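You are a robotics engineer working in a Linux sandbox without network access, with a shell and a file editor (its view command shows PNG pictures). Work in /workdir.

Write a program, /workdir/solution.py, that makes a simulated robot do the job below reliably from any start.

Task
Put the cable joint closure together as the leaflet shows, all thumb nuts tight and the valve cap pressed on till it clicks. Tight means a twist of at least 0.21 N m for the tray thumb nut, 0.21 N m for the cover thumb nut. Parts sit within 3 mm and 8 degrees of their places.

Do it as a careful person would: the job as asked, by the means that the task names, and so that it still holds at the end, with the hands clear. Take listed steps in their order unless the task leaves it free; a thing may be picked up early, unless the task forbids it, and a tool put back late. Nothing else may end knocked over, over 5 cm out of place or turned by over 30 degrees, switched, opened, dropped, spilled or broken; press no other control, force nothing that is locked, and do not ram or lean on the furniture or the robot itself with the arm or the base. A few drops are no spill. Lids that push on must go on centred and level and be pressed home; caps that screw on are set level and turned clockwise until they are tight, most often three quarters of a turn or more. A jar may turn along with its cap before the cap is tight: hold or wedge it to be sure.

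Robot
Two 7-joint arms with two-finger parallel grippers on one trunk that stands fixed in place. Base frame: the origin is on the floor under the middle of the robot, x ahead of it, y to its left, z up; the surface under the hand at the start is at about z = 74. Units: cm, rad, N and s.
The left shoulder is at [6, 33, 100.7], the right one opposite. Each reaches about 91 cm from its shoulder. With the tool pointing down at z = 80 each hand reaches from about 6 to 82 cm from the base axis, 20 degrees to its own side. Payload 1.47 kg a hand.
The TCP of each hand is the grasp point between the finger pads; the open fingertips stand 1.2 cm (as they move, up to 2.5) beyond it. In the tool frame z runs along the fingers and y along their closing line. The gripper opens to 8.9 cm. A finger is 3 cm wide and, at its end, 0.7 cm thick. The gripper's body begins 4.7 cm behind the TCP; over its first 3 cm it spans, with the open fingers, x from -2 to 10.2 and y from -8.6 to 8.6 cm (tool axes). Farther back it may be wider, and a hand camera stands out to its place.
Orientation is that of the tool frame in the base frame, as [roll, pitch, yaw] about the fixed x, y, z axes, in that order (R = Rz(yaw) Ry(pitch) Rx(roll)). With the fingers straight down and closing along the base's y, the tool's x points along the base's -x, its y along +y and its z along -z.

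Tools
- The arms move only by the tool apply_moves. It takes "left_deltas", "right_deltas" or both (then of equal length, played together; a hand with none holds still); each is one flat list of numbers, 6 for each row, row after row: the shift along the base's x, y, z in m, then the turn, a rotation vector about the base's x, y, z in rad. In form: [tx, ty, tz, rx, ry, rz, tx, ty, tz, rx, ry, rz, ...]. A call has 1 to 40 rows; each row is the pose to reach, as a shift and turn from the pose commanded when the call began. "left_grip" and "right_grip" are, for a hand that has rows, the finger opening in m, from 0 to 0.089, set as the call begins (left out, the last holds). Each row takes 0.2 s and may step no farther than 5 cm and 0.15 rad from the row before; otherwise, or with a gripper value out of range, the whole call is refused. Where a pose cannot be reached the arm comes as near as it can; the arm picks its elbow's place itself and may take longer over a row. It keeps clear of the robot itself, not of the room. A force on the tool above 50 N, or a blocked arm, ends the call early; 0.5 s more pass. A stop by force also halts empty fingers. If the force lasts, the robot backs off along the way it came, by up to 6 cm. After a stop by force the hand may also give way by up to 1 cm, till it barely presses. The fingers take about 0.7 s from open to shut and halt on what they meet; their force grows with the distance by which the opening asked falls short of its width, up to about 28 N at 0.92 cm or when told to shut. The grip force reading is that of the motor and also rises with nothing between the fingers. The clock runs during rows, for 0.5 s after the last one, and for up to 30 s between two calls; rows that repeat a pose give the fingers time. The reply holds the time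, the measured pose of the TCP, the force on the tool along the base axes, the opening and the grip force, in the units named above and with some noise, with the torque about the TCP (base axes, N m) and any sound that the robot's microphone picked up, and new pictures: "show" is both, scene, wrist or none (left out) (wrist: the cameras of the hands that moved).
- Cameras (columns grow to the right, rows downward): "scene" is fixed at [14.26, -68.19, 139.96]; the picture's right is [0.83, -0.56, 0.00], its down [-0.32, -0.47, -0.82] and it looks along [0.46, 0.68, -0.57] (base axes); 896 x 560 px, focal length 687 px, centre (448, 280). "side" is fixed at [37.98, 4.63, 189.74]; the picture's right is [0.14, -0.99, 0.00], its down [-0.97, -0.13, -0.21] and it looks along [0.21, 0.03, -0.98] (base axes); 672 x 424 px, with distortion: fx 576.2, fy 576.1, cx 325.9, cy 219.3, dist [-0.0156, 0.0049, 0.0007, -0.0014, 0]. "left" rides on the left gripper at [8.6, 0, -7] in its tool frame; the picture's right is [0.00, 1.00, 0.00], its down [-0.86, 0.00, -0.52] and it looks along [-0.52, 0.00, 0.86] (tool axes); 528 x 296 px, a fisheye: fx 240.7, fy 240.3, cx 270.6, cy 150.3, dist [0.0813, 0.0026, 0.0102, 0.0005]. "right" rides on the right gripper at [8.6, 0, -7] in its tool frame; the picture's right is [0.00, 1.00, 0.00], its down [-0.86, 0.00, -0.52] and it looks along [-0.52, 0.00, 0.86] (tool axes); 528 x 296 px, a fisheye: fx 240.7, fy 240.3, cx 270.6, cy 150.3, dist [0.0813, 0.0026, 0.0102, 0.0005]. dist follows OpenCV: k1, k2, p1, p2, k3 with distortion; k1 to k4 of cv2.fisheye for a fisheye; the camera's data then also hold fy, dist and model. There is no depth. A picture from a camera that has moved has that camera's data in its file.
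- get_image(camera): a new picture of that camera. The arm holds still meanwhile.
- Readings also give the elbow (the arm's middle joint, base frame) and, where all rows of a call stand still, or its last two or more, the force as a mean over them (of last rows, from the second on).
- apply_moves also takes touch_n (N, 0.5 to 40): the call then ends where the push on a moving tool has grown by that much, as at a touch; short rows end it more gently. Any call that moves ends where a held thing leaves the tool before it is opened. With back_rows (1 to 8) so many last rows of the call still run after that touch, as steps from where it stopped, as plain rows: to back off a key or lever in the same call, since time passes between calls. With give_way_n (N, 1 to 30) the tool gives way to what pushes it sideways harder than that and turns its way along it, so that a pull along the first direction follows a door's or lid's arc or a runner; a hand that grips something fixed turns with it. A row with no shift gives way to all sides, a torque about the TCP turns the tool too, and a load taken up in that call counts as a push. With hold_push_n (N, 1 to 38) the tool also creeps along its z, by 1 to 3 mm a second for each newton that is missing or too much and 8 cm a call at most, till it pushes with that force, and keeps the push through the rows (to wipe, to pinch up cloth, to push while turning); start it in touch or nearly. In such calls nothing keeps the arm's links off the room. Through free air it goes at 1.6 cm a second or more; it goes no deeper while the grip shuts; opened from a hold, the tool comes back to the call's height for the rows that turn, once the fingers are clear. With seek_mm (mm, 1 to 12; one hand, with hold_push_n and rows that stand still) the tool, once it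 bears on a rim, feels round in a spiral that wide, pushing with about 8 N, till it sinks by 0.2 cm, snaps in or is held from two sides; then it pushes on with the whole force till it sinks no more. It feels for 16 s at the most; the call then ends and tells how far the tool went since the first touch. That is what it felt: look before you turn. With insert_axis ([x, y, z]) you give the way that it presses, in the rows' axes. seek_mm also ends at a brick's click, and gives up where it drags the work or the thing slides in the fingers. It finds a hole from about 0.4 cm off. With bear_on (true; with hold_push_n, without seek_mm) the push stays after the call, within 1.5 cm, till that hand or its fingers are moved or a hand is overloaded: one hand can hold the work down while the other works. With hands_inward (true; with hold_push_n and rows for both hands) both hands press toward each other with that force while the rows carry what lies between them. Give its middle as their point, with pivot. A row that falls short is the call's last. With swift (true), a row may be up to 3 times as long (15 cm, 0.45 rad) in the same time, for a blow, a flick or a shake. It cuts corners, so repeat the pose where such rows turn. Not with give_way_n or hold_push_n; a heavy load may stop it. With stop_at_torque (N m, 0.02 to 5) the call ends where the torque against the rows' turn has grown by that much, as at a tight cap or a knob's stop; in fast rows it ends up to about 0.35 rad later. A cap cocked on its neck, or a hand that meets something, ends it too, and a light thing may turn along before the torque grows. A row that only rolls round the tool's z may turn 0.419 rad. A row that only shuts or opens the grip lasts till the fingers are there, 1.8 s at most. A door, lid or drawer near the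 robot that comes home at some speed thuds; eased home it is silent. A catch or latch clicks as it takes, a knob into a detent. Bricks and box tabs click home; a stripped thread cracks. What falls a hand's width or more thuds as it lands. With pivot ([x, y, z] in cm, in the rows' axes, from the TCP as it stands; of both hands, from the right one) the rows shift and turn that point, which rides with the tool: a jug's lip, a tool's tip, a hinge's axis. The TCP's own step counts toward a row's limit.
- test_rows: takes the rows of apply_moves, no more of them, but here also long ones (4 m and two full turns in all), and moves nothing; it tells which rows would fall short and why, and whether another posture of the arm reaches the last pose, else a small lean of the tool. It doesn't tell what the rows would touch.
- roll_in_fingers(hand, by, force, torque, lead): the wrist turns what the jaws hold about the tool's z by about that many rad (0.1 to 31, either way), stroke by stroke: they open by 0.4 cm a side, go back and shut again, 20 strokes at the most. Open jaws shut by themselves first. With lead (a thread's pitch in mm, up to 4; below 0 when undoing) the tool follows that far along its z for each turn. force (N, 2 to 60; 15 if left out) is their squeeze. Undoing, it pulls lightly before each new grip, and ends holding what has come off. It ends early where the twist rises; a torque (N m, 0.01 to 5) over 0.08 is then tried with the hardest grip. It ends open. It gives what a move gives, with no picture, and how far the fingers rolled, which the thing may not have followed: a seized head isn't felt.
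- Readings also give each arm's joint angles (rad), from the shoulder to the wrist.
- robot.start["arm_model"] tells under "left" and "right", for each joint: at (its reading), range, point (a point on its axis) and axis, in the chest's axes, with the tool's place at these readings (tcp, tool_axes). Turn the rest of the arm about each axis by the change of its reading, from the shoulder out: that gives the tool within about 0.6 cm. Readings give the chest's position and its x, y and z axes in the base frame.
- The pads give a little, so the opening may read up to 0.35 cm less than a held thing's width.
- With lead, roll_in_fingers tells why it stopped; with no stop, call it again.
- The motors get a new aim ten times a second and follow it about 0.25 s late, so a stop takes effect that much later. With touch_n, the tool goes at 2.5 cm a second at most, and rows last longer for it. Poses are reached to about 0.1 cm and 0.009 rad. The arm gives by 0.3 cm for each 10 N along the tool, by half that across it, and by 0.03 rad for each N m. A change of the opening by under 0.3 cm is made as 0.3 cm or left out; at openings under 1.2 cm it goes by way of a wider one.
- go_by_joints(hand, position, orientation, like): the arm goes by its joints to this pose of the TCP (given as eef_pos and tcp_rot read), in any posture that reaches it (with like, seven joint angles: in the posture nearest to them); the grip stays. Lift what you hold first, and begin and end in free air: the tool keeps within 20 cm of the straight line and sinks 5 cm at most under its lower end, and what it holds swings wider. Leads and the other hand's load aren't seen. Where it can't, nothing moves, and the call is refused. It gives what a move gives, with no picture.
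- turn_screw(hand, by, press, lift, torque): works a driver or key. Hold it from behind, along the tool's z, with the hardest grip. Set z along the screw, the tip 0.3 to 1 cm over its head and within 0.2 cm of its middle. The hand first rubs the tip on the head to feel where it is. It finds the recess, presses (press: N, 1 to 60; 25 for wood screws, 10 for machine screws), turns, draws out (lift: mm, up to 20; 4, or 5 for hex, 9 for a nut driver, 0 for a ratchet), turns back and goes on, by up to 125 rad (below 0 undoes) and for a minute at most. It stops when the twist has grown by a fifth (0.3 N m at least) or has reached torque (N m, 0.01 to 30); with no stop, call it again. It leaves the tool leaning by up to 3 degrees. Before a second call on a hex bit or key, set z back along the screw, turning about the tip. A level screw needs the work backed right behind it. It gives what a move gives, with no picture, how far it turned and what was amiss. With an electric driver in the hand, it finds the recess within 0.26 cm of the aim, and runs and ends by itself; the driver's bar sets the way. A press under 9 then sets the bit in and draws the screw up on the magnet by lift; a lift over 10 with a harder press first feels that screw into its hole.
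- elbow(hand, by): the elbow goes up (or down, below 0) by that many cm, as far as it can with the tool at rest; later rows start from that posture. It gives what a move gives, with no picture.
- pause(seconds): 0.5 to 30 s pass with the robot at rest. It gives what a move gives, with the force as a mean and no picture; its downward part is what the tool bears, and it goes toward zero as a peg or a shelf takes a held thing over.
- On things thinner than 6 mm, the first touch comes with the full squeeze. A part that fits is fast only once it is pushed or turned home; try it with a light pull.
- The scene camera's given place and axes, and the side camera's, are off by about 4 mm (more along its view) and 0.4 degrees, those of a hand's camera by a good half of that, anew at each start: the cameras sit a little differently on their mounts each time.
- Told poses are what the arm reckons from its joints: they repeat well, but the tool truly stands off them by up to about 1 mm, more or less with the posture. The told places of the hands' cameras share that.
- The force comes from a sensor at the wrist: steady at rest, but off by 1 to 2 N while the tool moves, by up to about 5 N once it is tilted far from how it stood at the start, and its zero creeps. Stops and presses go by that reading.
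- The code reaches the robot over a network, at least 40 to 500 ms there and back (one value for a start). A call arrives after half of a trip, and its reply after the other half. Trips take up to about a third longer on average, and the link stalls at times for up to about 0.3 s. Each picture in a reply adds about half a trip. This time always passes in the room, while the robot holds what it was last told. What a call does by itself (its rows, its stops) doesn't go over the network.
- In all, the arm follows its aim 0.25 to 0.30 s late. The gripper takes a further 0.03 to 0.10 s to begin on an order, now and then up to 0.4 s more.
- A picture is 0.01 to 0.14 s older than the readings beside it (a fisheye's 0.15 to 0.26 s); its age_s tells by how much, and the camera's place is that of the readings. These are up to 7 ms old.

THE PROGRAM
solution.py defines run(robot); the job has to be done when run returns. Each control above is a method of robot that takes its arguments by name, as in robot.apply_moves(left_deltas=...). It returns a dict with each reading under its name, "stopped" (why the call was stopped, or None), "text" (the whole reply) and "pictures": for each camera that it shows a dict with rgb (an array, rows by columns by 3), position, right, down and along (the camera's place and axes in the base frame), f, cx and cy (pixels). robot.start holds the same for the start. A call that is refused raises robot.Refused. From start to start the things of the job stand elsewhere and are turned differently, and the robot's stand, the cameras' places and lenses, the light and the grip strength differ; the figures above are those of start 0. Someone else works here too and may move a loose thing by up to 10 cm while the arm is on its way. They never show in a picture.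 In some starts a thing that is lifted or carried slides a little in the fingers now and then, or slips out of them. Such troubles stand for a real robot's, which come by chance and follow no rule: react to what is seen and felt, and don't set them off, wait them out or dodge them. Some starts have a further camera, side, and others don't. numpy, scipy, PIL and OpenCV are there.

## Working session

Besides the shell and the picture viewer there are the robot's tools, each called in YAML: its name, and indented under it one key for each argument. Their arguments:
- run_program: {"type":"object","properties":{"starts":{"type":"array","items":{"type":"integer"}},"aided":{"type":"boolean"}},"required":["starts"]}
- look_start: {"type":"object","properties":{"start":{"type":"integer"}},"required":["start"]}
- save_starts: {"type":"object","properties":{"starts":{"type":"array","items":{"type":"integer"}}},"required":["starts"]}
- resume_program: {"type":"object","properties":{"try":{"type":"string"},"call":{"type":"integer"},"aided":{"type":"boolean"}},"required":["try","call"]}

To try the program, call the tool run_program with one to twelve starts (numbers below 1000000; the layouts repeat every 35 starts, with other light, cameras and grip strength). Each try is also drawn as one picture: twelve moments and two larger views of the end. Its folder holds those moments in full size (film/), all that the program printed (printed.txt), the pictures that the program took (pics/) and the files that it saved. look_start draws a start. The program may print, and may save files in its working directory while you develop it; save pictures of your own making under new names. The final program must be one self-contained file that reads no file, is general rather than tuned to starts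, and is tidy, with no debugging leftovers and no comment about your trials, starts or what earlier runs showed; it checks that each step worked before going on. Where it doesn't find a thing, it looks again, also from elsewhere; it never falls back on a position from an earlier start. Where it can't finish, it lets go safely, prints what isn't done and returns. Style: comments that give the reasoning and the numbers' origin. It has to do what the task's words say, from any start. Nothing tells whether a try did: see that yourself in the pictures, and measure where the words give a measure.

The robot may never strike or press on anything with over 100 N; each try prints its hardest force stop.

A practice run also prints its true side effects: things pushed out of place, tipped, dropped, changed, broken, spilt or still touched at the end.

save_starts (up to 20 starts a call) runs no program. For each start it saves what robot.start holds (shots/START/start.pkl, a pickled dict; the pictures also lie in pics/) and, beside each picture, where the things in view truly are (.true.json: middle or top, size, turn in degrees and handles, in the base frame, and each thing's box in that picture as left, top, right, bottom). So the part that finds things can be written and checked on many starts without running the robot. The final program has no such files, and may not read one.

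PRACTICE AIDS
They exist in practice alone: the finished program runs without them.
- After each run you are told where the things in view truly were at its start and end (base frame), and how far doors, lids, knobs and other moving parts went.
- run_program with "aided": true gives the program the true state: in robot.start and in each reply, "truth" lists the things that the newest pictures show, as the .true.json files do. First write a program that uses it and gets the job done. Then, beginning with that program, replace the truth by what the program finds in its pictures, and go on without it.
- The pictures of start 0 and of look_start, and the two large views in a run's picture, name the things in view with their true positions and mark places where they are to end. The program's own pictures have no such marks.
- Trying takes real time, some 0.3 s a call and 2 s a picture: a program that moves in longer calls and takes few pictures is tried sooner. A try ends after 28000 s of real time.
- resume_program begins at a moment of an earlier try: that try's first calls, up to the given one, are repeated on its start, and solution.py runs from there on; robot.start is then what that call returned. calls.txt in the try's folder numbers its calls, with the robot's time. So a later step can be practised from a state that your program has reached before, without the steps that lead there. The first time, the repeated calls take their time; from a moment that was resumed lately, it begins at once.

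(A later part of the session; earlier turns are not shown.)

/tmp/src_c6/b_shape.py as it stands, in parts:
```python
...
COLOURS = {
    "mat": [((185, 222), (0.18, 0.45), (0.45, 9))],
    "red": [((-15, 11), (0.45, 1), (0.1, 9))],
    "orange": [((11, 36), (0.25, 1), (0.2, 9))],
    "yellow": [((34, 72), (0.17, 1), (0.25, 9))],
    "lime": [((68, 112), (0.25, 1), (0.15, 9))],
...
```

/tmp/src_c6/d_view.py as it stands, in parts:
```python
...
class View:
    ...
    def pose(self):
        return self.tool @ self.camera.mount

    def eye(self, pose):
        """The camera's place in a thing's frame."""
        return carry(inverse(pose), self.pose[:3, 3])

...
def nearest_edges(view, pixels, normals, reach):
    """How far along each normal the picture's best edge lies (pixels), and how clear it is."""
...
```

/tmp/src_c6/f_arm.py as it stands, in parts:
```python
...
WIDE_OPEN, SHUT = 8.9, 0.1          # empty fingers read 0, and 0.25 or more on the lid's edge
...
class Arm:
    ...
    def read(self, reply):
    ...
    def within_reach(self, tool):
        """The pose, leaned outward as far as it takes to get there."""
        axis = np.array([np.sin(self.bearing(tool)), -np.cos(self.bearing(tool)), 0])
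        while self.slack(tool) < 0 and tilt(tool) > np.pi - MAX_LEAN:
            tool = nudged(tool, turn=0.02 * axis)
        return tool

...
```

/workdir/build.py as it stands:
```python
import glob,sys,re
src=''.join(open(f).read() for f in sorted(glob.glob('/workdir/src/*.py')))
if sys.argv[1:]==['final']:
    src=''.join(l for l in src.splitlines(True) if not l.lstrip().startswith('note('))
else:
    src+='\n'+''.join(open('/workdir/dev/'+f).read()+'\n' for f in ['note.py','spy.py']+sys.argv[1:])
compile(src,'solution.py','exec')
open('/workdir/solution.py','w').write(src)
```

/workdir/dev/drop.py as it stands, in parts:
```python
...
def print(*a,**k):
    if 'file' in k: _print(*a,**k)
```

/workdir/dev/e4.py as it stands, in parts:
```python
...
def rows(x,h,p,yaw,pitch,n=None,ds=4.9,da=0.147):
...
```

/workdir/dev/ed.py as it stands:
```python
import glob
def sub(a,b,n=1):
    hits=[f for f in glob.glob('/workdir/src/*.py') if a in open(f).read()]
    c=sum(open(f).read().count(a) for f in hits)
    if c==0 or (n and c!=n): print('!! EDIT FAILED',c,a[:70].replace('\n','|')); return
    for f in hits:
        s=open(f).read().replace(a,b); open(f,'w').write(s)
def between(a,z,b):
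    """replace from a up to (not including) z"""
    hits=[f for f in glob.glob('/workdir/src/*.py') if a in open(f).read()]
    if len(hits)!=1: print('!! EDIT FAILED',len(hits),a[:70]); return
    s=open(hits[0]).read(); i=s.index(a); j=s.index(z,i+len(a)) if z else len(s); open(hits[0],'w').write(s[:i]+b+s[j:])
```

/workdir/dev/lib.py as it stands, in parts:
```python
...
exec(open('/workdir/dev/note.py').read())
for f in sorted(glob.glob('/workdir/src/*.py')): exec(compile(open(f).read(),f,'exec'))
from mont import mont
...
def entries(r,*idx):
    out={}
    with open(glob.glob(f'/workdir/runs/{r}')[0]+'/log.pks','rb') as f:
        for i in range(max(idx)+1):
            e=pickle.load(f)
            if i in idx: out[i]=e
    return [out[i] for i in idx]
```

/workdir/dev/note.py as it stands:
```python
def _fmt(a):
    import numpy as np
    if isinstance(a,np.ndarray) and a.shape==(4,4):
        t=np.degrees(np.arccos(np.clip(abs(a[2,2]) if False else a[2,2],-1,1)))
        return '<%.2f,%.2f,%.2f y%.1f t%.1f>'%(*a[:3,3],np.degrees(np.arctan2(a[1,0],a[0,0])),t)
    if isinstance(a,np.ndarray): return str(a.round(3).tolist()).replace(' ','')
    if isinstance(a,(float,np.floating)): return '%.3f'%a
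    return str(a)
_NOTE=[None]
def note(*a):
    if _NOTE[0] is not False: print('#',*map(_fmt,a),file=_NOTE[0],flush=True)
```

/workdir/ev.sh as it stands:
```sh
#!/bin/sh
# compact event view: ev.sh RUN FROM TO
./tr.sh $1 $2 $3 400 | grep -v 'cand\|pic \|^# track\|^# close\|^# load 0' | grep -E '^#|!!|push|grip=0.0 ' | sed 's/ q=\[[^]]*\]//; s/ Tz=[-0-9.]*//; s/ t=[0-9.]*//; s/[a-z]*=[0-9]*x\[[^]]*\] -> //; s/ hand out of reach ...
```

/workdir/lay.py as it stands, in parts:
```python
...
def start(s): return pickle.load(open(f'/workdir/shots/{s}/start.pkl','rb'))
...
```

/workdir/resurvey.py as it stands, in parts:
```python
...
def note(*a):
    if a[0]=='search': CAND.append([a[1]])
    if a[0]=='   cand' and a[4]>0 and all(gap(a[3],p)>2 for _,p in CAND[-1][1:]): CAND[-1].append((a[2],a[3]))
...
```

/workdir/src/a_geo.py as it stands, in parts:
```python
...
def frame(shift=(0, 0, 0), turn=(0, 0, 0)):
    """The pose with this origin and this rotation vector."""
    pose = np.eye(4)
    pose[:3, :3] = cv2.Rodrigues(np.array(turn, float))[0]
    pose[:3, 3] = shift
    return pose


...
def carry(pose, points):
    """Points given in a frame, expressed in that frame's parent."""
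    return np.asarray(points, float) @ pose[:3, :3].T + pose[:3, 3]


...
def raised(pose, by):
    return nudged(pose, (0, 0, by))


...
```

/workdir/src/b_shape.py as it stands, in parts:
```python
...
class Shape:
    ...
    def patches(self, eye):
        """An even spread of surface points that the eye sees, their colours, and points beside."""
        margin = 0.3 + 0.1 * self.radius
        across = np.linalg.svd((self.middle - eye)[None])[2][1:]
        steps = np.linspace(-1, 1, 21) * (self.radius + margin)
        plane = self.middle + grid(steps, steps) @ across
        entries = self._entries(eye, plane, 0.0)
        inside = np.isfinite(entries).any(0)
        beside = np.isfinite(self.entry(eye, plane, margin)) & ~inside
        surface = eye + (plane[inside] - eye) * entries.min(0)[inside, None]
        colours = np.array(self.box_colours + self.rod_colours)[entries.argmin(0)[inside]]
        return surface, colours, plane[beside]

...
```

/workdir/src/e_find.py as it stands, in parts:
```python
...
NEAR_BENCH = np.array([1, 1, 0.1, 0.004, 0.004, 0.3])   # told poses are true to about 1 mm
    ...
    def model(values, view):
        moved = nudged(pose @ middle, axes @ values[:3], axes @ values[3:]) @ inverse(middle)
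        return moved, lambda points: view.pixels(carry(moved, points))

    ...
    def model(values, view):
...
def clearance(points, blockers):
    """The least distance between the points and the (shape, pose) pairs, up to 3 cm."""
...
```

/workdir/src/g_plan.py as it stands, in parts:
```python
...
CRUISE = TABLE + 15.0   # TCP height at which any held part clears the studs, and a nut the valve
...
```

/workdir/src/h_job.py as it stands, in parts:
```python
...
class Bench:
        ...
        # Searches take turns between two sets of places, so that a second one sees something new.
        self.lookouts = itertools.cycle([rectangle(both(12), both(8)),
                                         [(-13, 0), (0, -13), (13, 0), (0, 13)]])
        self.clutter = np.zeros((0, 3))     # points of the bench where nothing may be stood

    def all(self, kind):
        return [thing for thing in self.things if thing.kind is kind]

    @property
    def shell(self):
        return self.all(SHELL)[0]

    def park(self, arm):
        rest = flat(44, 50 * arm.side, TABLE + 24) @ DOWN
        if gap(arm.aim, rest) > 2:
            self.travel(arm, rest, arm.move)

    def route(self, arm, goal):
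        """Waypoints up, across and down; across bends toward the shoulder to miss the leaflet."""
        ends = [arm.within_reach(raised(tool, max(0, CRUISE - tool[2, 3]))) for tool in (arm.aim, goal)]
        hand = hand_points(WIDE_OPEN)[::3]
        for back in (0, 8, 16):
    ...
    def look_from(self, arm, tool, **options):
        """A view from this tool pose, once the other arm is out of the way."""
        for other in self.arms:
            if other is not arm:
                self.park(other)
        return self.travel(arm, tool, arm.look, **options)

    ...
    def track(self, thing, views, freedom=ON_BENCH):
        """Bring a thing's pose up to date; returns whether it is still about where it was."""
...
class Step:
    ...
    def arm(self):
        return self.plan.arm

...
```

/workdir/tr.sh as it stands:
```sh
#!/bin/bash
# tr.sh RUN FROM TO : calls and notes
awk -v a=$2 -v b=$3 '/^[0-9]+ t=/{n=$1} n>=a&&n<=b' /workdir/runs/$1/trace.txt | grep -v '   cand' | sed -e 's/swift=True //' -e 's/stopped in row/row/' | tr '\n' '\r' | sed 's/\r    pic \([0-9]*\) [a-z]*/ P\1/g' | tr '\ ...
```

run_program:
  starts: [259,248,257,256,231,239,235,244]

```text
start 259: the program ran to its end; ended at 1149 s after 402 calls; force stops 0; side effects: none; picture: runs/019_start259/film.png
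truly, at the start (base frame, cm): closure shell middle [61.0, 1.0, 77.7], turned -90.0 degrees; cable seal middle [76.5, 15.7, 75.7], turned 175.0 degrees; blanking seal middle [74.6, 3.2, 75.7], turned -35.0 degrees; blanking seal middle [87.0, -28.3, 75.7], turned -160.0 degrees; cable seal middle [60.6, 17.7, 75.7], turned 20.0 degrees; desiccant cartridge middle [92.2, -32.9, 76.3], turned 134.0 degrees; earth link middle [44.3, -3.8, 76.0], turned 1.0 degrees; splice tray middle [57.4, -30.2, 74.5], turned -6.0 degrees; splice tray middle [75.2, -28.1, 74.5], turned 17.0 degrees; splice tray middle [56.3, -42.9, 74.5], turned -97.0 degrees; splice tray middle [59.1, -21.3, 74.5], turned -4.0 degrees; tray lid middle [79.3, -38.4, 75.2], turned 5.0 degrees; closure cover middle [60.1, 36.0, 76.1], turned -6.0 degrees; tray thumb nut middle [49.2, 10.5, 74.8], turned 15.0 degrees; cover thumb nut middle [48.0, 17.5, 74.8], turned 15.0 degrees; cover thumb nut middle [46.9, 3.6, 74.8], turned 163.0 degrees
truly, at the end (base frame, cm): closure shell middle [60.8, 1.0, 77.7], turned -91.0 degrees; cable seal middle [63.0, -12.0, 78.1], turned -90.0 degrees; blanking seal middle [63.3, 14.0, 78.1], turned -91.0 degrees; blanking seal middle [58.4, -12.0, 78.1], turned -91.0 degrees; cable seal middle [58.7, 14.0, 78.1], turned -91.0 degrees; desiccant cartridge middle [61.0, 10.8, 77.1], turned -99.0 degrees; earth link middle [60.8, -8.7, 76.8], turned -91.0 degrees; splice tray middle [60.8, 1.1, 75.7], turned 89.0 degrees; splice tray middle [60.9, 1.1, 76.7], turned 89.0 degrees; splice tray middle [60.8, 1.1, 77.7], turned -90.0 degrees; splice tray middle [60.8, 1.1, 78.7], turned 89.0 degrees; tray lid middle [60.8, 1.0, 79.4], turned 89.0 degrees; closure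 cover middle [60.9, 0.9, 81.9], turned -91.0 degrees; tray thumb nut middle [60.8, 1.0, 80.4], turned 16.0 degrees; cover thumb nut middle [54.1, -7.9, 81.3], turned -17.0 degrees; cover thumb nut middle [67.3, -8.1, 81.3], turned 88.0 degrees
brown tray: it slipped out of the fingers

start 248: the program ran to its end; ended at 1053 s after 368 calls; force stops 0; side effects: none; picture: runs/019_start248/film.png
truly, at the start (base frame, cm): closure shell middle [56.0, 6.0, 77.7], turned -90.0 degrees; cable seal middle [35.4, 23.6, 75.7], turned 54.0 degrees; blanking seal middle [86.3, -19.8, 75.7], turned -15.0 degrees; blanking seal middle [43.2, 2.1, 75.7], turned -86.0 degrees; cable seal middle [40.7, 17.7, 75.7], turned 126.0 degrees; desiccant cartridge middle [49.9, -11.5, 76.3], turned 123.0 degrees; earth link middle [55.4, -16.8, 76.0], turned 10.0 degrees; splice tray middle [42.9, -23.8, 74.5], turned -5.0 degrees; splice tray middle [71.2, -23.9, 74.5], turned -6.0 degrees; splice tray middle [45.2, -38.3, 74.5], turned 21.0 degrees; splice tray middle [38.5, -8.3, 74.5], turned 122.0 degrees; tray lid middle [70.4, -37.6, 75.2], turned 21.0 degrees; closure cover middle [61.5, 39.5, 76.1], turned 0.0 degrees; tray thumb nut middle [71.5, 20.6, 74.8], turned -136.0 degrees; cover thumb nut middle [39.0, 31.0, 74.8], turned -22.0 degrees; cover thumb nut middle [68.6, 11.5, 74.8], turned 40.0 degrees
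truly, at the end (base frame, cm): closure shell middle [55.9, 6.1, 77.7], turned -90.0 degrees; cable seal middle [58.2, -7.0, 78.1], turned -91.0 degrees; blanking seal middle [53.6, -6.9, 78.1], turned 90.0 degrees; blanking seal middle [58.3, 19.1, 78.1], turned -90.0 degrees; cable seal middle [53.6, 19.1, 78.1], turned 90.0 degrees; desiccant cartridge middle [56.0, 15.9, 77.1], turned 122.0 degrees; splice tray middle [56.0, 6.2, 75.7], turned 90.0 degrees; splice tray middle [56.0, 6.2, 76.7], turned 90.0 degrees; splice tray middle [55.9, 6.1, 77.7], turned 90.0 degrees; splice tray middle [55.9, 6.2, 78.7], turned 90.0 degrees; tray lid middle [55.9, 6.1, 79.4], turned 89.0 degrees; closure cover middle [56.1, 6.1, 81.9], turned -90.0 degrees; tray thumb nut middle [55.9, 6.1, 80.4], turned 160.0 degrees; cover thumb nut middle [49.4, 15.1, 81.3], turned -54.0 degrees; cover thumb nut middle [49.3, -2.9, 81.3], turned 37.0 degrees; cover thumb nut middle [62.6, 15.1, 81.3], turned 12.0 degrees

start 257: the program ran to its end; ended at 1084 s after 391 calls; force stops 0; side effects: none; picture: runs/019_start257/film.png
truly, at the start (base frame, cm): closure shell middle [56.0, -4.0, 77.7], turned -90.0 degrees; cable seal middle [43.2, 20.8, 75.7], turned -168.0 degrees; blanking seal middle [34.2, -5.7, 75.7], turned 167.0 degrees; blanking seal middle [85.7, -32.9, 75.7], turned 159.0 degrees; cable seal middle [63.2, 21.4, 75.7], turned 95.0 degrees; desiccant cartridge middle [79.6, -50.4, 76.3], turned 81.0 degrees; earth link middle [69.5, 2.0, 76.0], turned -107.0 degrees; splice tray middle [54.4, -37.1, 74.5], turned -1.0 degrees; splice tray middle [72.7, -32.2, 74.5], turned -8.0 degrees; splice tray middle [56.0, -53.7, 74.5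], turned 9.0 degrees; splice tray middle [46.6, -26.8, 74.5], turned 18.0 degrees; tray lid middle [71.0, -42.0, 75.2], turned 9.0 degrees; closure cover middle [58.4, 35.4, 76.1], turned -3.0 degrees; tray thumb nut middle [70.6, -16.4, 74.8], turned -120.0 degrees; cover thumb nut middle [43.8, 1.3, 74.8], turned -86.0 degrees; cover thumb nut middle [70.4, 10.1, 74.8], turned 36.0 degrees
truly, at the end (base frame, cm): closure shell middle [56.0, -4.1, 77.7], turned -90.0 degrees; cable seal middle [58.3, -17.0, 78.1], turned 90.0 degrees; blanking seal middle [58.3, 9.0, 78.1], turned 90.0 degrees; blanking seal middle [53.6, -17.1, 78.1], turned -90.0 degrees; cable seal middle [53.7, 8.9, 78.1], turned 90.0 degrees; desiccant cartridge middle [56.1, 5.8, 77.1], turned 20.0 degrees; earth link middle [56.0, -13.9, 76.8], turned -90.0 degrees; splice tray middle [56.1, -4.0, 75.7], turned 90.0 degrees; splice tray middle [56.0, -4.0, 76.7], turned 90.0 degrees; splice tray middle [56.1, -4.0, 77.7], turned 90.0 degrees; splice tray middle [56.0, -4.0, 78.7], turned 90.0 degrees; tray lid middle [56.0, -4.0, 79.4], turned 90.0 degrees; closure cover middle [56.1, -4.1, 81.9], turned -90.0 degrees; tray thumb nut middle [56.0, -4.1, 80.4], turned -123.0 degrees; cover thumb nut middle [62.6, 4.9, 81.3], turned -174.0 degrees; cover thumb nut middle [49.4, -13.1, 81.3], turned -28.0 degrees

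start 256: the program ran to its end; ended at 1400 s after 477 calls; force stops 0; side effects: none; picture: runs/019_start256/film.png
truly, at the start (base frame, cm): closure shell middle [61.0, -9.0, 77.7], turned -90.0 degrees; cable seal middle [69.6, 17.3, 75.7], turned -166.0 degrees; blanking seal middle [47.8, -23.5, 75.7], turned 57.0 degrees; blanking seal middle [74.5, -16.3, 75.7], turned 168.0 degrees; cable seal middle [64.5, 9.0, 75.7], turned 91.0 degrees; desiccant cartridge middle [75.3, -7.3, 76.3], turned -94.0 degrees; earth link middle [65.1, -59.9, 76.0], turned 125.0 degrees; splice tray middle [58.5, -39.0, 74.5], turned 2.0 degrees; splice tray middle [74.3, -39.3, 74.5], turned -3.0 degrees; splice tray middle [47.3, -53.5, 74.5], turned 65.0 degrees; splice tray middle [63.9, -29.2, 74.5], turned -160.0 degrees; tray lid middle [75.6, -48.0, 75.2], turned 1.0 degrees; closure cover middle [47.8, 24.4, 76.1], turned 161.0 degrees; tray thumb nut middle [70.9, 11.8, 74.8], turned -86.0 degrees; cover thumb nut middle [47.0, -0.9, 74.8], turned -108.0 degrees; cover thumb nut middle [84.5, 18.8, 74.8], turned 3.0 degrees
truly, at the end (base frame, cm): closure shell middle [60.9, -8.9, 77.7], turned -90.0 degrees; cable seal middle [58.7, 4.0, 78.1], turned -90.0 degrees; blanking seal middle [63.2, 4.0, 78.1], turned 90.0 degrees; blanking seal middle [58.5, -21.9, 78.1], turned 89.0 degrees; cable seal middle [63.1, -21.9, 78.1], turned 90.0 degrees; desiccant cartridge middle [61.0, 0.9, 77.1], turned 175.0 degrees; earth link middle [60.9, -18.8, 76.8], turned 90.0 degrees; splice tray middle [60.9, -8.9, 75.7], turned 90.0 degrees; splice tray middle [61.0, -8.9, 76.7], turned 90.0 degrees; splice tray middle [60.9, -9.0, 77.7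], turned 90.0 degrees; splice tray middle [61.0, -8.9, 78.7], turned -90.0 degrees; tray lid middle [61.0, -8.9, 79.4], turned 90.0 degrees; closure cover middle [60.9, -8.9, 81.9], turned 90.0 degrees; tray thumb nut middle [60.9, -8.9, 80.4], turned -112.0 degrees; cover thumb nut middle [54.3, 0.1, 81.3], turned -78.0 degrees; cover thumb nut middle [67.5, 0.0, 81.3], turned -87.0 degrees
cable seal: it is not where it was
cartridge: it is not home yet
blue tray: it slipped out of the fingers
tray lid: it is not home yet
cover: it has slid in the fingers

start 231: the program ran to its end; ended at 1223 s after 413 calls; force stops 0; side effects: none; picture: runs/019_start231/film.png
truly, at the start (base frame, cm): closure shell middle [61.0, -9.0, 77.7], turned -90.0 degrees; cable seal middle [48.2, -3.3, 75.7], turned -116.0 degrees; blanking seal middle [72.4, 6.1, 75.7], turned 58.0 degrees; blanking seal middle [80.4, -38.1, 75.7], turned 49.0 degrees; cable seal middle [70.5, -27.7, 75.7], turned 80.0 degrees; desiccant cartridge middle [73.7, -36.7, 76.3], turned -177.0 degrees; earth link middle [79.8, -26.6, 76.0], turned 1.0 degrees; splice tray middle [74.9, -59.0, 74.5], turned -177.0 degrees; splice tray middle [61.5, -31.9, 74.5], turned -61.0 degrees; splice tray middle [52.1, -50.8, 74.5], turned -99.0 degrees; splice tray middle [41.5, -28.7, 74.5], turned -76.0 degrees; tray lid middle [69.4, -47.3, 75.2], turned -2.0 degrees; closure cover middle [75.8, 25.6, 76.1], turned 0.0 degrees; tray thumb nut middle [59.4, 12.0, 74.8], turned -125.0 degrees; cover thumb nut middle [44.6, -16.3, 74.8], turned 131.0 degrees; cover thumb nut middle [50.2, 12.8, 74.8], turned 85.0 degrees
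truly, at the end (base frame, cm): closure shell middle [61.0, -9.0, 77.7], turned -90.0 degrees; cable seal middle [63.3, -22.0, 78.1], turned -90.0 degrees; blanking seal middle [63.4, 3.9, 78.1], turned 90.0 degrees; blanking seal middle [58.6, -22.1, 78.1], turned 90.0 degrees; cable seal middle [58.7, 4.0, 78.1], turned 90.0 degrees; desiccant cartridge middle [61.1, 0.8, 77.1], turned -118.0 degrees; earth link middle [61.1, -18.8, 76.8], turned 90.0 degrees; splice tray middle [61.1, -9.1, 75.7], turned -90.0 degrees; splice tray middle [61.1, -9.1, 76.7], turned 90.0 degrees; splice tray middle [61.1, -9.1, 78.7], turned -90.0 degrees; tray lid middle [61.1, -9.1, 79.4], turned 90.0 degrees; closure cover middle [61.0, -9.1, 81.9], turned -90.0 degrees; cover thumb nut middle [67.6, -18.1, 81.3], turned 98.0 degrees; cover thumb nut middle [54.4, 0.0, 81.3], turned 53.0 degrees; cover thumb nut middle [67.6, -0.1, 81.3], turned 158.0 degrees; cover thumb nut middle [54.4, -18.0, 81.3], turned 75.0 degrees
orange tray: it has slid in the fingers
orange tray: it is not home yet
green tray: it slipped out of the fingers
tray lid: it slipped out of the fingers

start 239: the program ran to its end; ended at 1047 s after 388 calls; force stops 0; side effects: none; picture: runs/019_start239/film.png
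truly, at the start (base frame, cm): closure shell middle [55.3, -8.0, 77.7], turned -90.0 degrees; cable seal middle [64.2, 9.3, 75.7], turned -87.0 degrees; blanking seal middle [51.3, -26.9, 75.7], turned 143.0 degrees; blanking seal middle [39.3, -16.3, 75.7], turned 179.0 degrees; cable seal middle [56.3, 9.1, 75.7], turned -130.0 degrees; desiccant cartridge middle [65.1, -26.1, 76.3], turned -60.0 degrees; earth link middle [60.5, -35.8, 76.0], turned -163.0 degrees; splice tray middle [47.8, -39.0, 74.5], turned -30.0 degrees; splice tray middle [71.2, -39.0, 74.5], turned 1.0 degrees; splice tray middle [64.8, -62.0, 74.5], turned 31.0 degrees; splice tray middle [45.7, -56.2, 74.5], turned -158.0 degrees; tray lid middle [67.4, -48.2, 75.2], turned 2.0 degrees; closure cover middle [58.1, 26.4, 76.1], turned 168.0 degrees; tray thumb nut middle [42.3, 7.5, 74.8], turned -36.0 degrees; cover thumb nut middle [74.4, 5.2, 74.8], turned -45.0 degrees; cover thumb nut middle [70.3, -3.0, 74.8], turned 138.0 degrees
truly, at the end (base frame, cm): closure shell middle [55.2, -8.0, 77.7], turned -91.0 degrees; cable seal middle [53.0, 5.0, 78.1], turned -91.0 degrees; blanking seal middle [57.7, 5.0, 78.1], turned 90.0 degrees; blanking seal middle [52.8, -21.0, 78.1], turned 89.0 degrees; cable seal middle [57.4, -20.9, 78.1], turned -91.0 degrees; desiccant cartridge middle [55.3, 1.9, 77.1], turned -30.0 degrees; earth link middle [55.2, -17.8, 76.8], turned -91.0 degrees; splice tray middle [55.3, -7.9, 75.7], turned 90.0 degrees; splice tray middle [55.3, -8.0, 76.7], turned 89.0 degrees; splice tray middle [55.3, -8.0, 77.7], turned 89.0 degrees; splice tray middle [55.3, -7.9, 78.7], turned -91.0 degrees; tray lid middle [55.3, -8.0, 79.4], turned 89.0 degrees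; closure cover middle [55.3, -8.0, 81.9], turned 89.0 degrees; tray thumb nut middle [55.2, -8.0, 80.4], turned -34.0 degrees; cover thumb nut middle [61.9, 1.0, 81.3], turned -107.0 degrees; cover thumb nut middle [48.5, -16.9, 81.3], turned 130.0 degrees
cable seal: it has slid in the fingers
blue tray: it slipped out of the fingers
tray lid: it slipped out of the fingers

start 235: the program ran to its end; ended at 1006 s after 384 calls; force stops 0; side effects: none; picture: runs/019_start235/film.png
truly, at the start (base frame, cm): closure shell middle [59.5, -1.2, 77.7], turned -85.0 degrees; cable seal middle [59.8, 25.2, 75.7], turned -134.0 degrees; blanking seal middle [71.5, -4.9, 75.7], turned 6.0 degrees; blanking seal middle [40.8, -17.8, 75.7], turned -127.0 degrees; cable seal middle [50.8, 24.0, 75.7], turned 179.0 degrees; desiccant cartridge middle [75.1, -36.8, 76.3], turned 61.0 degrees; earth link middle [88.3, -34.3, 76.0], turned 9.0 degrees; splice tray middle [50.5, -29.1, 74.5], turned 8.0 degrees; splice tray middle [71.0, -26.3, 74.5], turned 3.0 degrees; splice tray middle [35.6, -37.3, 74.5], turned -80.0 degrees; splice tray middle [53.5, -20.5, 74.5], turned 1.0 degrees; tray lid middle [60.1, -44.1, 75.2], turned 5.0 degrees; closure cover middle [58.9, 38.3, 76.1], turned -3.0 degrees; tray thumb nut middle [62.9, 17.0, 74.8], turned -167.0 degrees; cover thumb nut middle [38.6, 8.7, 74.8], turned -4.0 degrees; cover thumb nut middle [68.8, 16.7, 74.8], turned 79.0 degrees
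truly, at the end (base frame, cm): closure shell middle [59.3, -1.1, 77.7], turned -84.0 degrees; cable seal middle [55.8, 11.6, 78.1], turned -84.0 degrees; blanking seal middle [58.4, -14.3, 78.1], turned -85.0 degrees; blanking seal middle [60.4, 12.0, 78.1], turned -84.0 degrees; cable seal middle [62.9, -13.8, 78.1], turned 95.0 degrees; desiccant cartridge middle [58.4, 8.6, 77.1], turned 126.0 degrees; earth link middle [60.4, -10.8, 76.8], turned 96.0 degrees; splice tray middle [59.4, -1.1, 75.7], turned 96.0 degrees; splice tray middle [59.4, -1.0, 76.7], turned 96.0 degrees; splice tray middle [59.4, -1.1, 77.7], turned 96.0 degrees; splice tray middle [59.4, -1.2, 78.7], turned 96.0 degrees; tray lid middle [59.4, -1.1, 79.4], turned 95.0 degrees; closure cover middle [59.4, -1.2, 81.9], turned -85.0 degrees; tray thumb nut middle [59.3, -1.1, 80.4], turned 139.0 degrees; cover thumb nut middle [66.8, -9.4, 81.3], turned -38.0 degrees; cover thumb nut middle [53.6, -10.7, 81.3], turned 21.0 degrees
cover thumb nut: it slipped out of the fingers

start 244: the program ran to its end; ended at 1013 s after 366 calls; force stops 0; side effects: none; picture: runs/019_start244/film.png
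truly, at the start (base frame, cm): closure shell middle [56.0, -9.0, 77.7], turned -90.0 degrees; cable seal middle [73.4, 1.6, 75.7], turned 8.0 degrees; blanking seal middle [42.0, -17.1, 75.7], turned -66.0 degrees; blanking seal middle [83.0, -37.5, 75.7], turned -138.0 degrees; cable seal middle [42.1, -10.1, 75.7], turned -149.0 degrees; desiccant cartridge middle [33.4, -25.4, 76.3], turned -9.0 degrees; earth link middle [71.5, -19.4, 76.0], turned -57.0 degrees; splice tray middle [45.0, -40.1, 74.5], turned -171.0 degrees; splice tray middle [72.5, -31.5, 74.5], turned 87.0 degrees; splice tray middle [57.1, -48.5, 74.5], turned -92.0 degrees; splice tray middle [52.2, -29.0, 74.5], turned -166.0 degrees; tray lid middle [78.3, -48.2, 75.2], turned -34.0 degrees; closure cover middle [43.8, 25.2, 76.1], turned -1.0 degrees; tray thumb nut middle [62.7, 18.9, 74.8], turned 16.0 degrees; cover thumb nut middle [68.2, -8.7, 74.8], turned -126.0 degrees; cover thumb nut middle [38.9, -3.6, 74.8], turned 73.0 degrees
truly, at the end (base frame, cm): closure shell middle [55.9, -9.1, 77.7], turned -90.0 degrees; cable seal middle [58.3, -22.1, 78.1], turned 90.0 degrees; blanking seal middle [58.2, 4.0, 78.1], turned -90.0 degrees; blanking seal middle [53.7, -22.0, 78.1], turned 90.0 degrees; cable seal middle [53.5, 4.0, 78.1], turned -90.0 degrees; earth link middle [56.0, -18.9, 76.8], turned -90.0 degrees; splice tray middle [56.0, -9.1, 75.7], turned -90.0 degrees; splice tray middle [56.0, -9.0, 76.7], turned 90.0 degrees; splice tray middle [55.9, -9.1, 77.7], turned 91.0 degrees; splice tray middle [56.0, -9.1, 78.7], turned -90.0 degrees; tray lid middle [56.0, -9.0, 79.4], turned 90.0 degrees; closure cover middle [56.0, -9.2, 81.9], turned -90.0 degrees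; tray thumb nut middle [55.9, -9.1, 80.4], turned -13.0 degrees; cover thumb nut middle [49.3, -0.1, 81.3], turned -64.0 degrees; cover thumb nut middle [62.5, -18.0, 81.3], turned 40.0 degrees; cover thumb nut middle [49.3, -18.1, 81.3], turned -104.0 degrees
```

```bash
cd /workdir; cat > chk.py <<'E'
# one line per run: twists, snap, seated scores, setbacks
import re,glob,sys,numpy as np
for g in sys.argv[1:]:
  for d in sorted(glob.glob('runs/'+g)):
    tw=[];seat=[];sb=[];snap=0;n=0;seek=0;sought=0;fm=0;low=9
    for l in open(d+'/trace.txt'):
        m=re.match(r'(\d+) t=',l)
        if m:
            n=int(m[1]); f=re.search(r'F=\[(.*?)\]',l)
            if f: fm=max(fm,np.linalg.norm(eval(f[1])))
        if l.startswith('# twist'): t=sorted(eval(l[8:])); tw.append('%.2f/%d'%(t[-2] if len(t)>1 else t[-1],len(t)))
        m=re.match(r'# seated (.*?) ([\d.]+) ',l)
        if m: seat.append((float(m[2]),m[1]))
        m=re.match(r'# track (shell|cover) ([\d.]+) ',l)
        if m and float(m[2])>.45: low=min(low,float(m[2]))
        if 'snap' in l: snap+=1
        if l.startswith('# seek'): seek+=1
        if l.startswith('# SETBACK'): sb.append('%d:%s'%(n,re.sub('it (is|has)? ?|the fingers|thumb ','',l[10:].strip())))
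    print(d[5:],*tw,'snap',snap,'seek',seek,'Fmax %.0f'%fm,'minseat',min(seat) if seat else '', 'mintrack',low); 
    if sb: print('     ',' | '.join(sb)[:600])
E
python3 chk.py '019*'
```

```text
019_start231 0.29/10 0.33/10 0.28/11 0.37/12 0.28/8 snap 1 seek 0 Fmax 29 minseat (0.661, 'cartridge') mintrack 0.675
      114:orange tray slid in  | 130:orange tray not home yet | 145:green tray slipped out of  | 183:tray lid slipped out of 
019_start235 0.32/18 0.31/11 0.28/10 0.30/8 0.28/15 snap 1 seek 1 Fmax 30 minseat (0.583, 'earth link') mintrack 0.669
      252:cover nut slipped out of 
019_start239 0.29/13 0.34/9 0.28/5 0.38/7 0.30/11 snap 1 seek 0 Fmax 32 minseat (0.635, 'cartridge') mintrack 0.66
      54:cable seal slid in  | 107:blue tray slipped out of  | 160:tray lid slipped out of 
019_start244 0.28/10 0.29/12 0.36/9 0.29/4 0.31/7 snap 1 seek 0 Fmax 30 minseat (0.654, 'cartridge') mintrack 0.671
019_start248 0.32/14 0.33/10 0.28/6 0.31/10 0.32/15 snap 1 seek 0 Fmax 30 minseat (0.659, 'earth link') mintrack 0.726
019_start256 0.30/14 0.30/9 0.28/13 0.35/9 0.28/8 snap 1 seek 0 Fmax 30 minseat (0.624, 'cartridge') mintrack 0.682
      56:cable seal not where was | 156:cartridge not home yet | 180:blue tray slipped out of  | 238:tray lid not home yet | 293:cover slid in 
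019_start257 0.26/30 0.35/12 0.31/13 0.31/11 0.28/7 snap 1 seek 0 Fmax 31 minseat (0.698, 'earth link') mintrack 0.718
019_start259 0.28/11 0.28/10 0.29/16 0.30/8 0.32/11 snap 1 seek 0 Fmax 30 minseat (0.644, 'cartridge') mintrack 0.669
      150:brown tray slipped out of 
```

View /workdir/runs/019_start256/film.png

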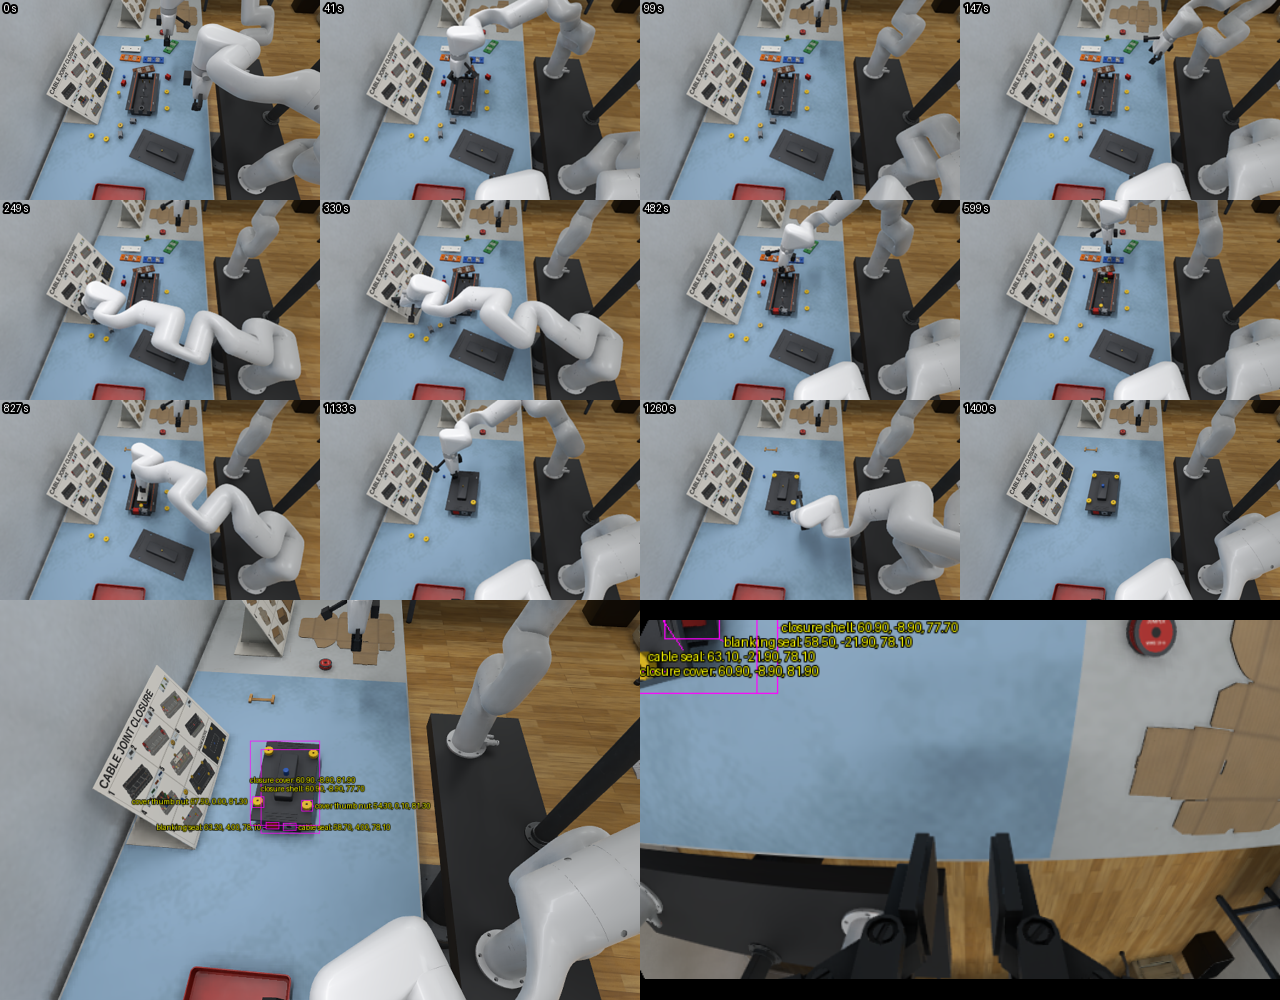

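```bash
cd /workdir; ./ev.sh 019_start256 150 168 170; echo; ./ev.sh 019_start256 232 250 170; echo; ./ev.sh 019_start231 112 142 170; grep '# twist' runs/019_start257/trace.txt | head -1
```

```text
# inhand cartridge 0.046 [0.124,-0.005,0.007] 0.016 0.447 0.492 0.539
153 touch_n=4.0 p=[61.19,0.96,80.38] F=[0.2,-0.3,1.4] w=2.01 g=28.0 !! row 6 : touch
# touch cartridge [0.037,-0.005,0.015]
154 hold_push_n=10.0 p=[61.21,0.97,80.37] F=[-1.5,-1.8,8.5] w=2.01 g=27.2
# pressed cartridge [0.045,0.012,0.005] [-1.5,-1.8,8.5]
# seated cartridge 0.734 [-0.013,0.015,0.326] [-0.0,0.001,0.0]
# SETBACK cartridge it is not home yet
# PLAN cartridge right True 0.700 <61.25,0.85,75.03 y-90.7 t0.6> <61.21,0.82,80.43 y89.3 t179.4> <61.19,0.80,80.10 y89.3 t179.4> 2.000 <61.23,0.84,74.70 y-90.7 t0.6>
157 elbow hand=right by=30 -> p=[61.12,2.73,86.61] F=[0.3,-0.3,0.9] w=2.6 g=0.1 !! right: row 1
161 right_grip=0.0 p=[61.21,0.94,80.3] F=[-0.1,-0.5,1.1] w=2.01 g=27.5
# gripped 0.010 [-0.003,0.026,-0.005]
162 hold_push_n=10.0 p=[61.24,0.96,80.3] F=[-4.1,-3.3,10.1] w=2.01 g=27.7
# pressed cartridge [0.038,0.146,0.203] [-4.1,-3.3,10.1]
# seated cartridge 0.624 [-0.006,0.017,-0.01] [-0.002,0.003,0.0]
# PLAN earth link right True 0.700 <64.99,-59.99,74.00 y-54.9 t0.0> <64.99,-59.99,79.09 y35.1 t180.0> <60.95,-18.84,79.62 y-0.7 t179.5> 1.200 <60.99,-18.81,74.53 y-90.7 t
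168 right_grip=0.0 p=[65.05,-60.1,79.04] F=[-0.2,-0.3,1.1] w=1.21 g=28.3
# gripped 0.010 [-0.021,0.002,0.042]

# inhand tray lid 0.003 [0.001,0.016,0.007] -0.001 0.778 0.779 0.824
235 touch_n=4.0 p=[61.15,-11.54,81.63] F=[0.0,-0.6,1.1] w=5.39 g=27.4 !! row 6 : touch
# touch tray lid [-0.009,0.009,0.395]
236 hold_push_n=6.0 p=[61.18,-11.52,81.59] F=[-1.2,-1.2,5.4] w=5.39 g=27.7
# pressed tray lid [0.009,0.031,0.358] [-1.2,-1.2,5.4]
# seated tray lid 0.909 [-0.074,0.02,0.121] [0.002,0.001,0.001]
# SETBACK tray lid it is not home yet
# PLAN tray lid right True 0.700 <61.20,-9.04,79.25 y89.2 t0.4> <61.19,-9.04,81.33 y89.2 t179.6> <61.17,-9.11,81.21 y89.2 t179.7> 5.400 <61.18,-9.11,79.13 y89.2 t0.3>
242 right_grip=0.0 p=[61.19,-9.04,81.4] F=[-0.2,-0.7,0.8] w=5.39 g=28.0
# gripped -0.010 [0.013,-0.019,0.046]
243 hold_push_n=6.0 p=[61.24,-9.02,81.39] F=[-2.8,-2.0,5.7] w=5.39 g=28.0
# pressed tray lid [0.066,0.114,0.134] [-2.8,-2.0,5.7]
# seated tray lid 0.911 [-0.053,0.067,0.129] [0.002,0.0,-0.001]
# PLAN tray thumb nut left True 0.700 <70.87,11.75,74.00 y0.0 t0.0> <70.87,11.75,76.93 y30.0 t180.0> <61.11,-9.08,82.47 y29.1 t179.7> 2.700 <61.13,-9.07,79.54 y-0.9 t0.3>
250 left_grip=0.0 p=[70.93,11.84,76.95] F=[0.0,-0.4,0.4] w=2.79 g=27.4
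# gripped 0.090 [0.02,0.019,-0.019]

112 right_grip=0.0 p=[61.71,-31.85,76.43] F=[0.2,-0.7,5.1] w=5.4 g=28.1
# gripped [0.053,0.038,0.136]
# inhand orange tray 0.114 [-0.017,0.013,0.565] -0.005 0.274 0.419 0.894
# SETBACK orange tray it has slid in the fingers
# inhand orange tray -0.023 [-0.029,0.001,0.018] -0.001 0.850 0.888 0.891
116 touch_n=4.0 p=[36.04,19.04,77.02] F=[0.3,-0.5,1.2] w=5.4 g=28.2 !! row 28 : touch
# PLAN orange tray left True 0.700 <36.00,19.00,74.04 y60.0 t0.3> <35.99,19.01,76.42 y-120.0 t179.7> <61.20,-9.01,78.53 y-90.0 t179.7> 5.400 <61.21,-9.01,76.16 y90.0 t0.3
123 left_grip=0.0 p=[35.89,19.04,76.32] F=[0.2,0.0,0.4] w=5.4 g=27.6
# gripped [0.005,0.06,-0.02]
# inhand orange tray 0.120 [0.111,-0.08,0.254] 0.017 0.261 0.348 0.576
127 touch_n=4.0 p=[61.01,-8.9,79.25] F=[0.4,0.1,1.1] w=5.4 g=28.3 !! row 13 : touch
# touch orange tray [0.015,-0.029,0.683]
128 hold_push_n=6.0 p=[61.06,-8.95,79.23] F=[0.0,-0.4,5.5] w=5.4 g=27.9
# pressed orange tray [0.061,-0.088,0.663] [0.0,-0.4,5.5]
# seated orange tray 0.881 [-0.013,0.006,0.004] [-0.0,-0.0,-0.001]
# SETBACK orange tray it is not home yet
# PLAN orange tray right True 0.700 <60.99,-8.99,76.22 y90.0 t0.3> <60.98,-6.48,78.59 y90.0 t179.7> <60.97,-6.50,78.59 y90.0 t179.8> 5.400 <60.98,-9.00,76.22 y90.0 t0.2>
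131 elbow hand=left by=30 -> p=[60.95,-8.83,85.87] F=[0.3,0.1,0.5] w=5.95 g=0.1 !! left: row 1
136 right_grip=0.0 p=[61.21,-6.78,78.54] F=[-0.2,-0.7,3.0] w=5.4 g=27.9
# gripped [0.019,0.028,0.06]
137 hold_push_n=6.0 p=[61.24,-6.77,78.51] F=[-1.1,-1.2,5.7] w=5.4 g=27.7
# pressed orange tray [0.262,-0.298,-0.146] [-1.1,-1.2,5.7]
# seated orange tray 0.839 [0.054,0.039,-0.05] [-0.005,0.001,-0.002]
# PLAN green tray right True 0.700 <52.20,-50.67,74.00 y-99.0 t0.0> <52.20,-50.67,76.38 y-99.0 t180.0> <61.20,-8.97,79.56 y90.0 t179.6> 5.400 <61.21,-8.98,77.18 y90.0 t0.
# twist [0.09,0.11,0.13,0.19,0.22,0.23,0.25,0.25,0.22,0.16,0.16,0.11,0.01,0.05,0.25,0.26,0.22,0.19,0.08,0.1,0.05,0.12,0.26,0.25,0.18,0.17,0.12,0.09,0.01,0.16]
```

```bash
cd /workdir; grep -n '.\{101,\}' src/*.py | grep -v ' note(' | cut -c1-190; python3 - <<'E'
import ast,glob,re,collections
src=''.join(open(f).read() for f in sorted(glob.glob('/workdir/src/*.py')))
src=''.join(l for l in src.splitlines(True) if not l.lstrip().startswith('note('))
t=ast.parse(src)
words=collections.Counter(re.findall(r'[A-Za-z_]\w*',re.sub(r'#.*','',re.sub(r'""".*?"""','',src,flags=re.S))))
for n in ast.walk(t):
    if isinstance(n,(ast.FunctionDef,ast.ClassDef)) and words[n.name]<2: print('unused def',n.name)
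    if isinstance(n,ast.FunctionDef):
        st={x.id for x in ast.walk(n) if isinstance(x,ast.Name) and isinstance(x.ctx,ast.Store)}|{a.arg for a in n.args.args}
        ld={x.id for x in ast.walk(n) if isinstance(x,ast.Name) and isinstance(x.ctx,ast.Load)}
        if st-ld-{'_','self'}: print(n.name,st-ld-{'_','self'})
for n in t.body:
    if isinstance(n,ast.Assign):
        for x in ast.walk(n):
            if isinstance(x,ast.Name) and isinstance(x.ctx,ast.Store) and words[x.id]<2: print('unused',x.id)
print(len(src.splitlines()), [m.start() for m in re.finditer(r'\n\n\n\n',src)])
E
```

```text
src/b_shape.py:57:        own = middles[np.array(self.box_colours + self.rod_colours) == list(COLOURS).index(self.colour)]
src/c_parts.py:220:        for thick, start, end in ((0.7, 0, 2.0), (1.25, 2.0, 4.5), (2.3, 4.5, 5.1), (3.3, 5.1, 7.5)):
src/d_view.py:69:            near = free & (middle @ middle - (rays @ middle / lengths) ** 2 < (shape.radius + 0.3) ** 2)
src/d_view.py:118:    merit = np.sqrt(here) * np.exp(-0.5 * (steps / reach) ** 2) * (here >= np.maximum(before, after))
src/e_find.py:29:            slopes = [((model((scaled + step) * freedom, view)[1](points) - pixels) * normals).sum(1)
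src/e_find.py:66:    # The task puts the mount's error at 2 to 3 mm and 0.25 degrees; the lens is off by a pixel or so.
src/f_arm.py:45:        self.pose = frame(value["eef_pos"], Rotation.from_euler("xyz", value["tcp_rot"]).as_rotvec())
src/h_job.py:38:        ends = [arm.within_reach(raised(tool, max(0, CRUISE - tool[2, 3]))) for tool in (arm.aim, goal)]
src/h_job.py:89:            tool = next((tool for tool in tools if clearance(carry(tool, hand), blockers) > 1.5), None)
src/h_job.py:103:        """Views that differ only by a turn of the wrist: they show where the tool's true axis is."""
src/h_job.py:182:        cost = np.maximum(0, 6 - room) ** 2 + 0.02 * np.linalg.norm(points - thing.pose[:3, 3], axis=1)
src/h_job.py:398:            if bench.track(thing, [near]) and bench.track(thing, [far, near], NEAR_BENCH) or just_found:
1957 []
```

```bash
cd /workdir; python3 - <<'E'
exec(open('/workdir/dev/ed.py').read())
sub('''        own = middles[np.array(self.box_colours + self.rod_colours) == list(COLOURS).index(self.colour)]
''','''        own = middles[self.colours == list(COLOURS).index(self.colour)]
''')
sub('''        colours = np.array(self.box_colours + self.rod_colours)[entries.argmin(0)[inside]]
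        return surface, colours, plane[beside]''','''        return surface, self.colours[entries.argmin(0)[inside]], plane[beside]''')
sub('''    @property
    def heart(self):''','''    @property
    def colours(self):
        return np.array(self.box_colours + self.rod_colours)

    @property
    def heart(self):''')
sub('''        for thick, start, end in ((0.7, 0, 2.0), (1.25, 2.0, 4.5), (2.3, 4.5, 5.1), (3.3, 5.1, 7.5)):''','''        for thick, start, end in ((0.7, 0, 2), (1.25, 2, 4.5), (2.3, 4.5, 5.1), (3.3, 5.1, 7.5)):''')
sub('''            near = free & (middle @ middle - (rays @ middle / lengths) ** 2 < (shape.radius + 0.3) ** 2)
''','''            misses = np.linalg.norm(np.cross(rays, middle), axis=1) / lengths
            near = free & (misses < shape.radius + 0.3)
''')
sub('''    merit = np.sqrt(here) * np.exp(-0.5 * (steps / reach) ** 2) * (here >= np.maximum(before, after))
''','''    is_peak = here >= np.maximum(before, after)
    merit = np.sqrt(here) * np.exp(-0.5 * (steps / reach) ** 2) * is_peak
''')
sub('''            slopes = [((model((scaled + step) * freedom, view)[1](points) - pixels) * normals).sum(1)
                      for step in np.eye(len(freedom))[free] * 1e-3]
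            rows.append((np.array(slopes).T * 1e3, *nearest_edges(view, pixels, normals, reach)))
''','''            varied = np.array([model((scaled + step) * freedom, view)[1](points)
                               for step in np.eye(len(freedom))[free] * 1e-3])
            slopes = ((varied - pixels) * normals).sum(2).T / 1e-3
            rows.append((slopes, *nearest_edges(view, pixels, normals, reach)))
''')
sub('''the lens is off by a pixel or so.''','''the lens is a pixel or so off.''')
sub('''        self.pose = frame(value["eef_pos"], Rotation.from_euler("xyz", value["tcp_rot"]).as_rotvec())
''','''        turn = Rotation.from_euler("xyz", value["tcp_rot"])
        self.pose = frame(value["eef_pos"], turn.as_rotvec())
''')
sub('''        ends = [arm.within_reach(raised(tool, max(0, CRUISE - tool[2, 3]))) for tool in (arm.aim, goal)]
''','''        ends = [arm.within_reach(raised(tool, max(0, CRUISE - tool[2, 3])))
                for tool in (arm.aim, goal)]
''')
sub('''            tool = next((tool for tool in tools if clearance(carry(tool, hand), blockers) > 1.5), None)
            if tool is not None:
                views.append(self.look_from(arm, tool, opening=WIDE_OPEN))
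''','''            for tool in tools:
                if clearance(carry(tool, hand), blockers) > 1.5:
                    views.append(self.look_from(arm, tool, opening=WIDE_OPEN))
                    break
''')
sub('''"""Views that differ only by a turn of the wrist: they show where the tool's true axis is."""''','''"""Views that differ only by a turn of the wrist: they show the tool's true axis."""''')
sub('''        cost = np.maximum(0, 6 - room) ** 2 + 0.02 * np.linalg.norm(points - thing.pose[:3, 3], axis=1)
''','''        cost = np.maximum(0, 6 - room) ** 2
        cost += 0.02 * np.linalg.norm(points - thing.pose[:3, 3], axis=1)
''')
sub('''            if bench.track(thing, [near]) and bench.track(thing, [far, near], NEAR_BENCH) or just_found:
''','''            seen = bench.track(thing, [near]) and bench.track(thing, [far, near], NEAR_BENCH)
            if seen or just_found:
''')
E
grep -n '.\{101,\}' src/*.py | grep -v ' note(' | cut -c1-190; python3 build.py; export OMP_NUM_THREADS=1; M=0 timeout 550 python3 mock.py 009_start111 'slip:earth link:20,0' steps:5,17 2>&1 | grep -v '^#' | tail
```

```text
EVENT ['slip', 'earth link', '20,0']
earth link: it slipped out of the fingers
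off: [] unused [['steps', '5,17']]
```

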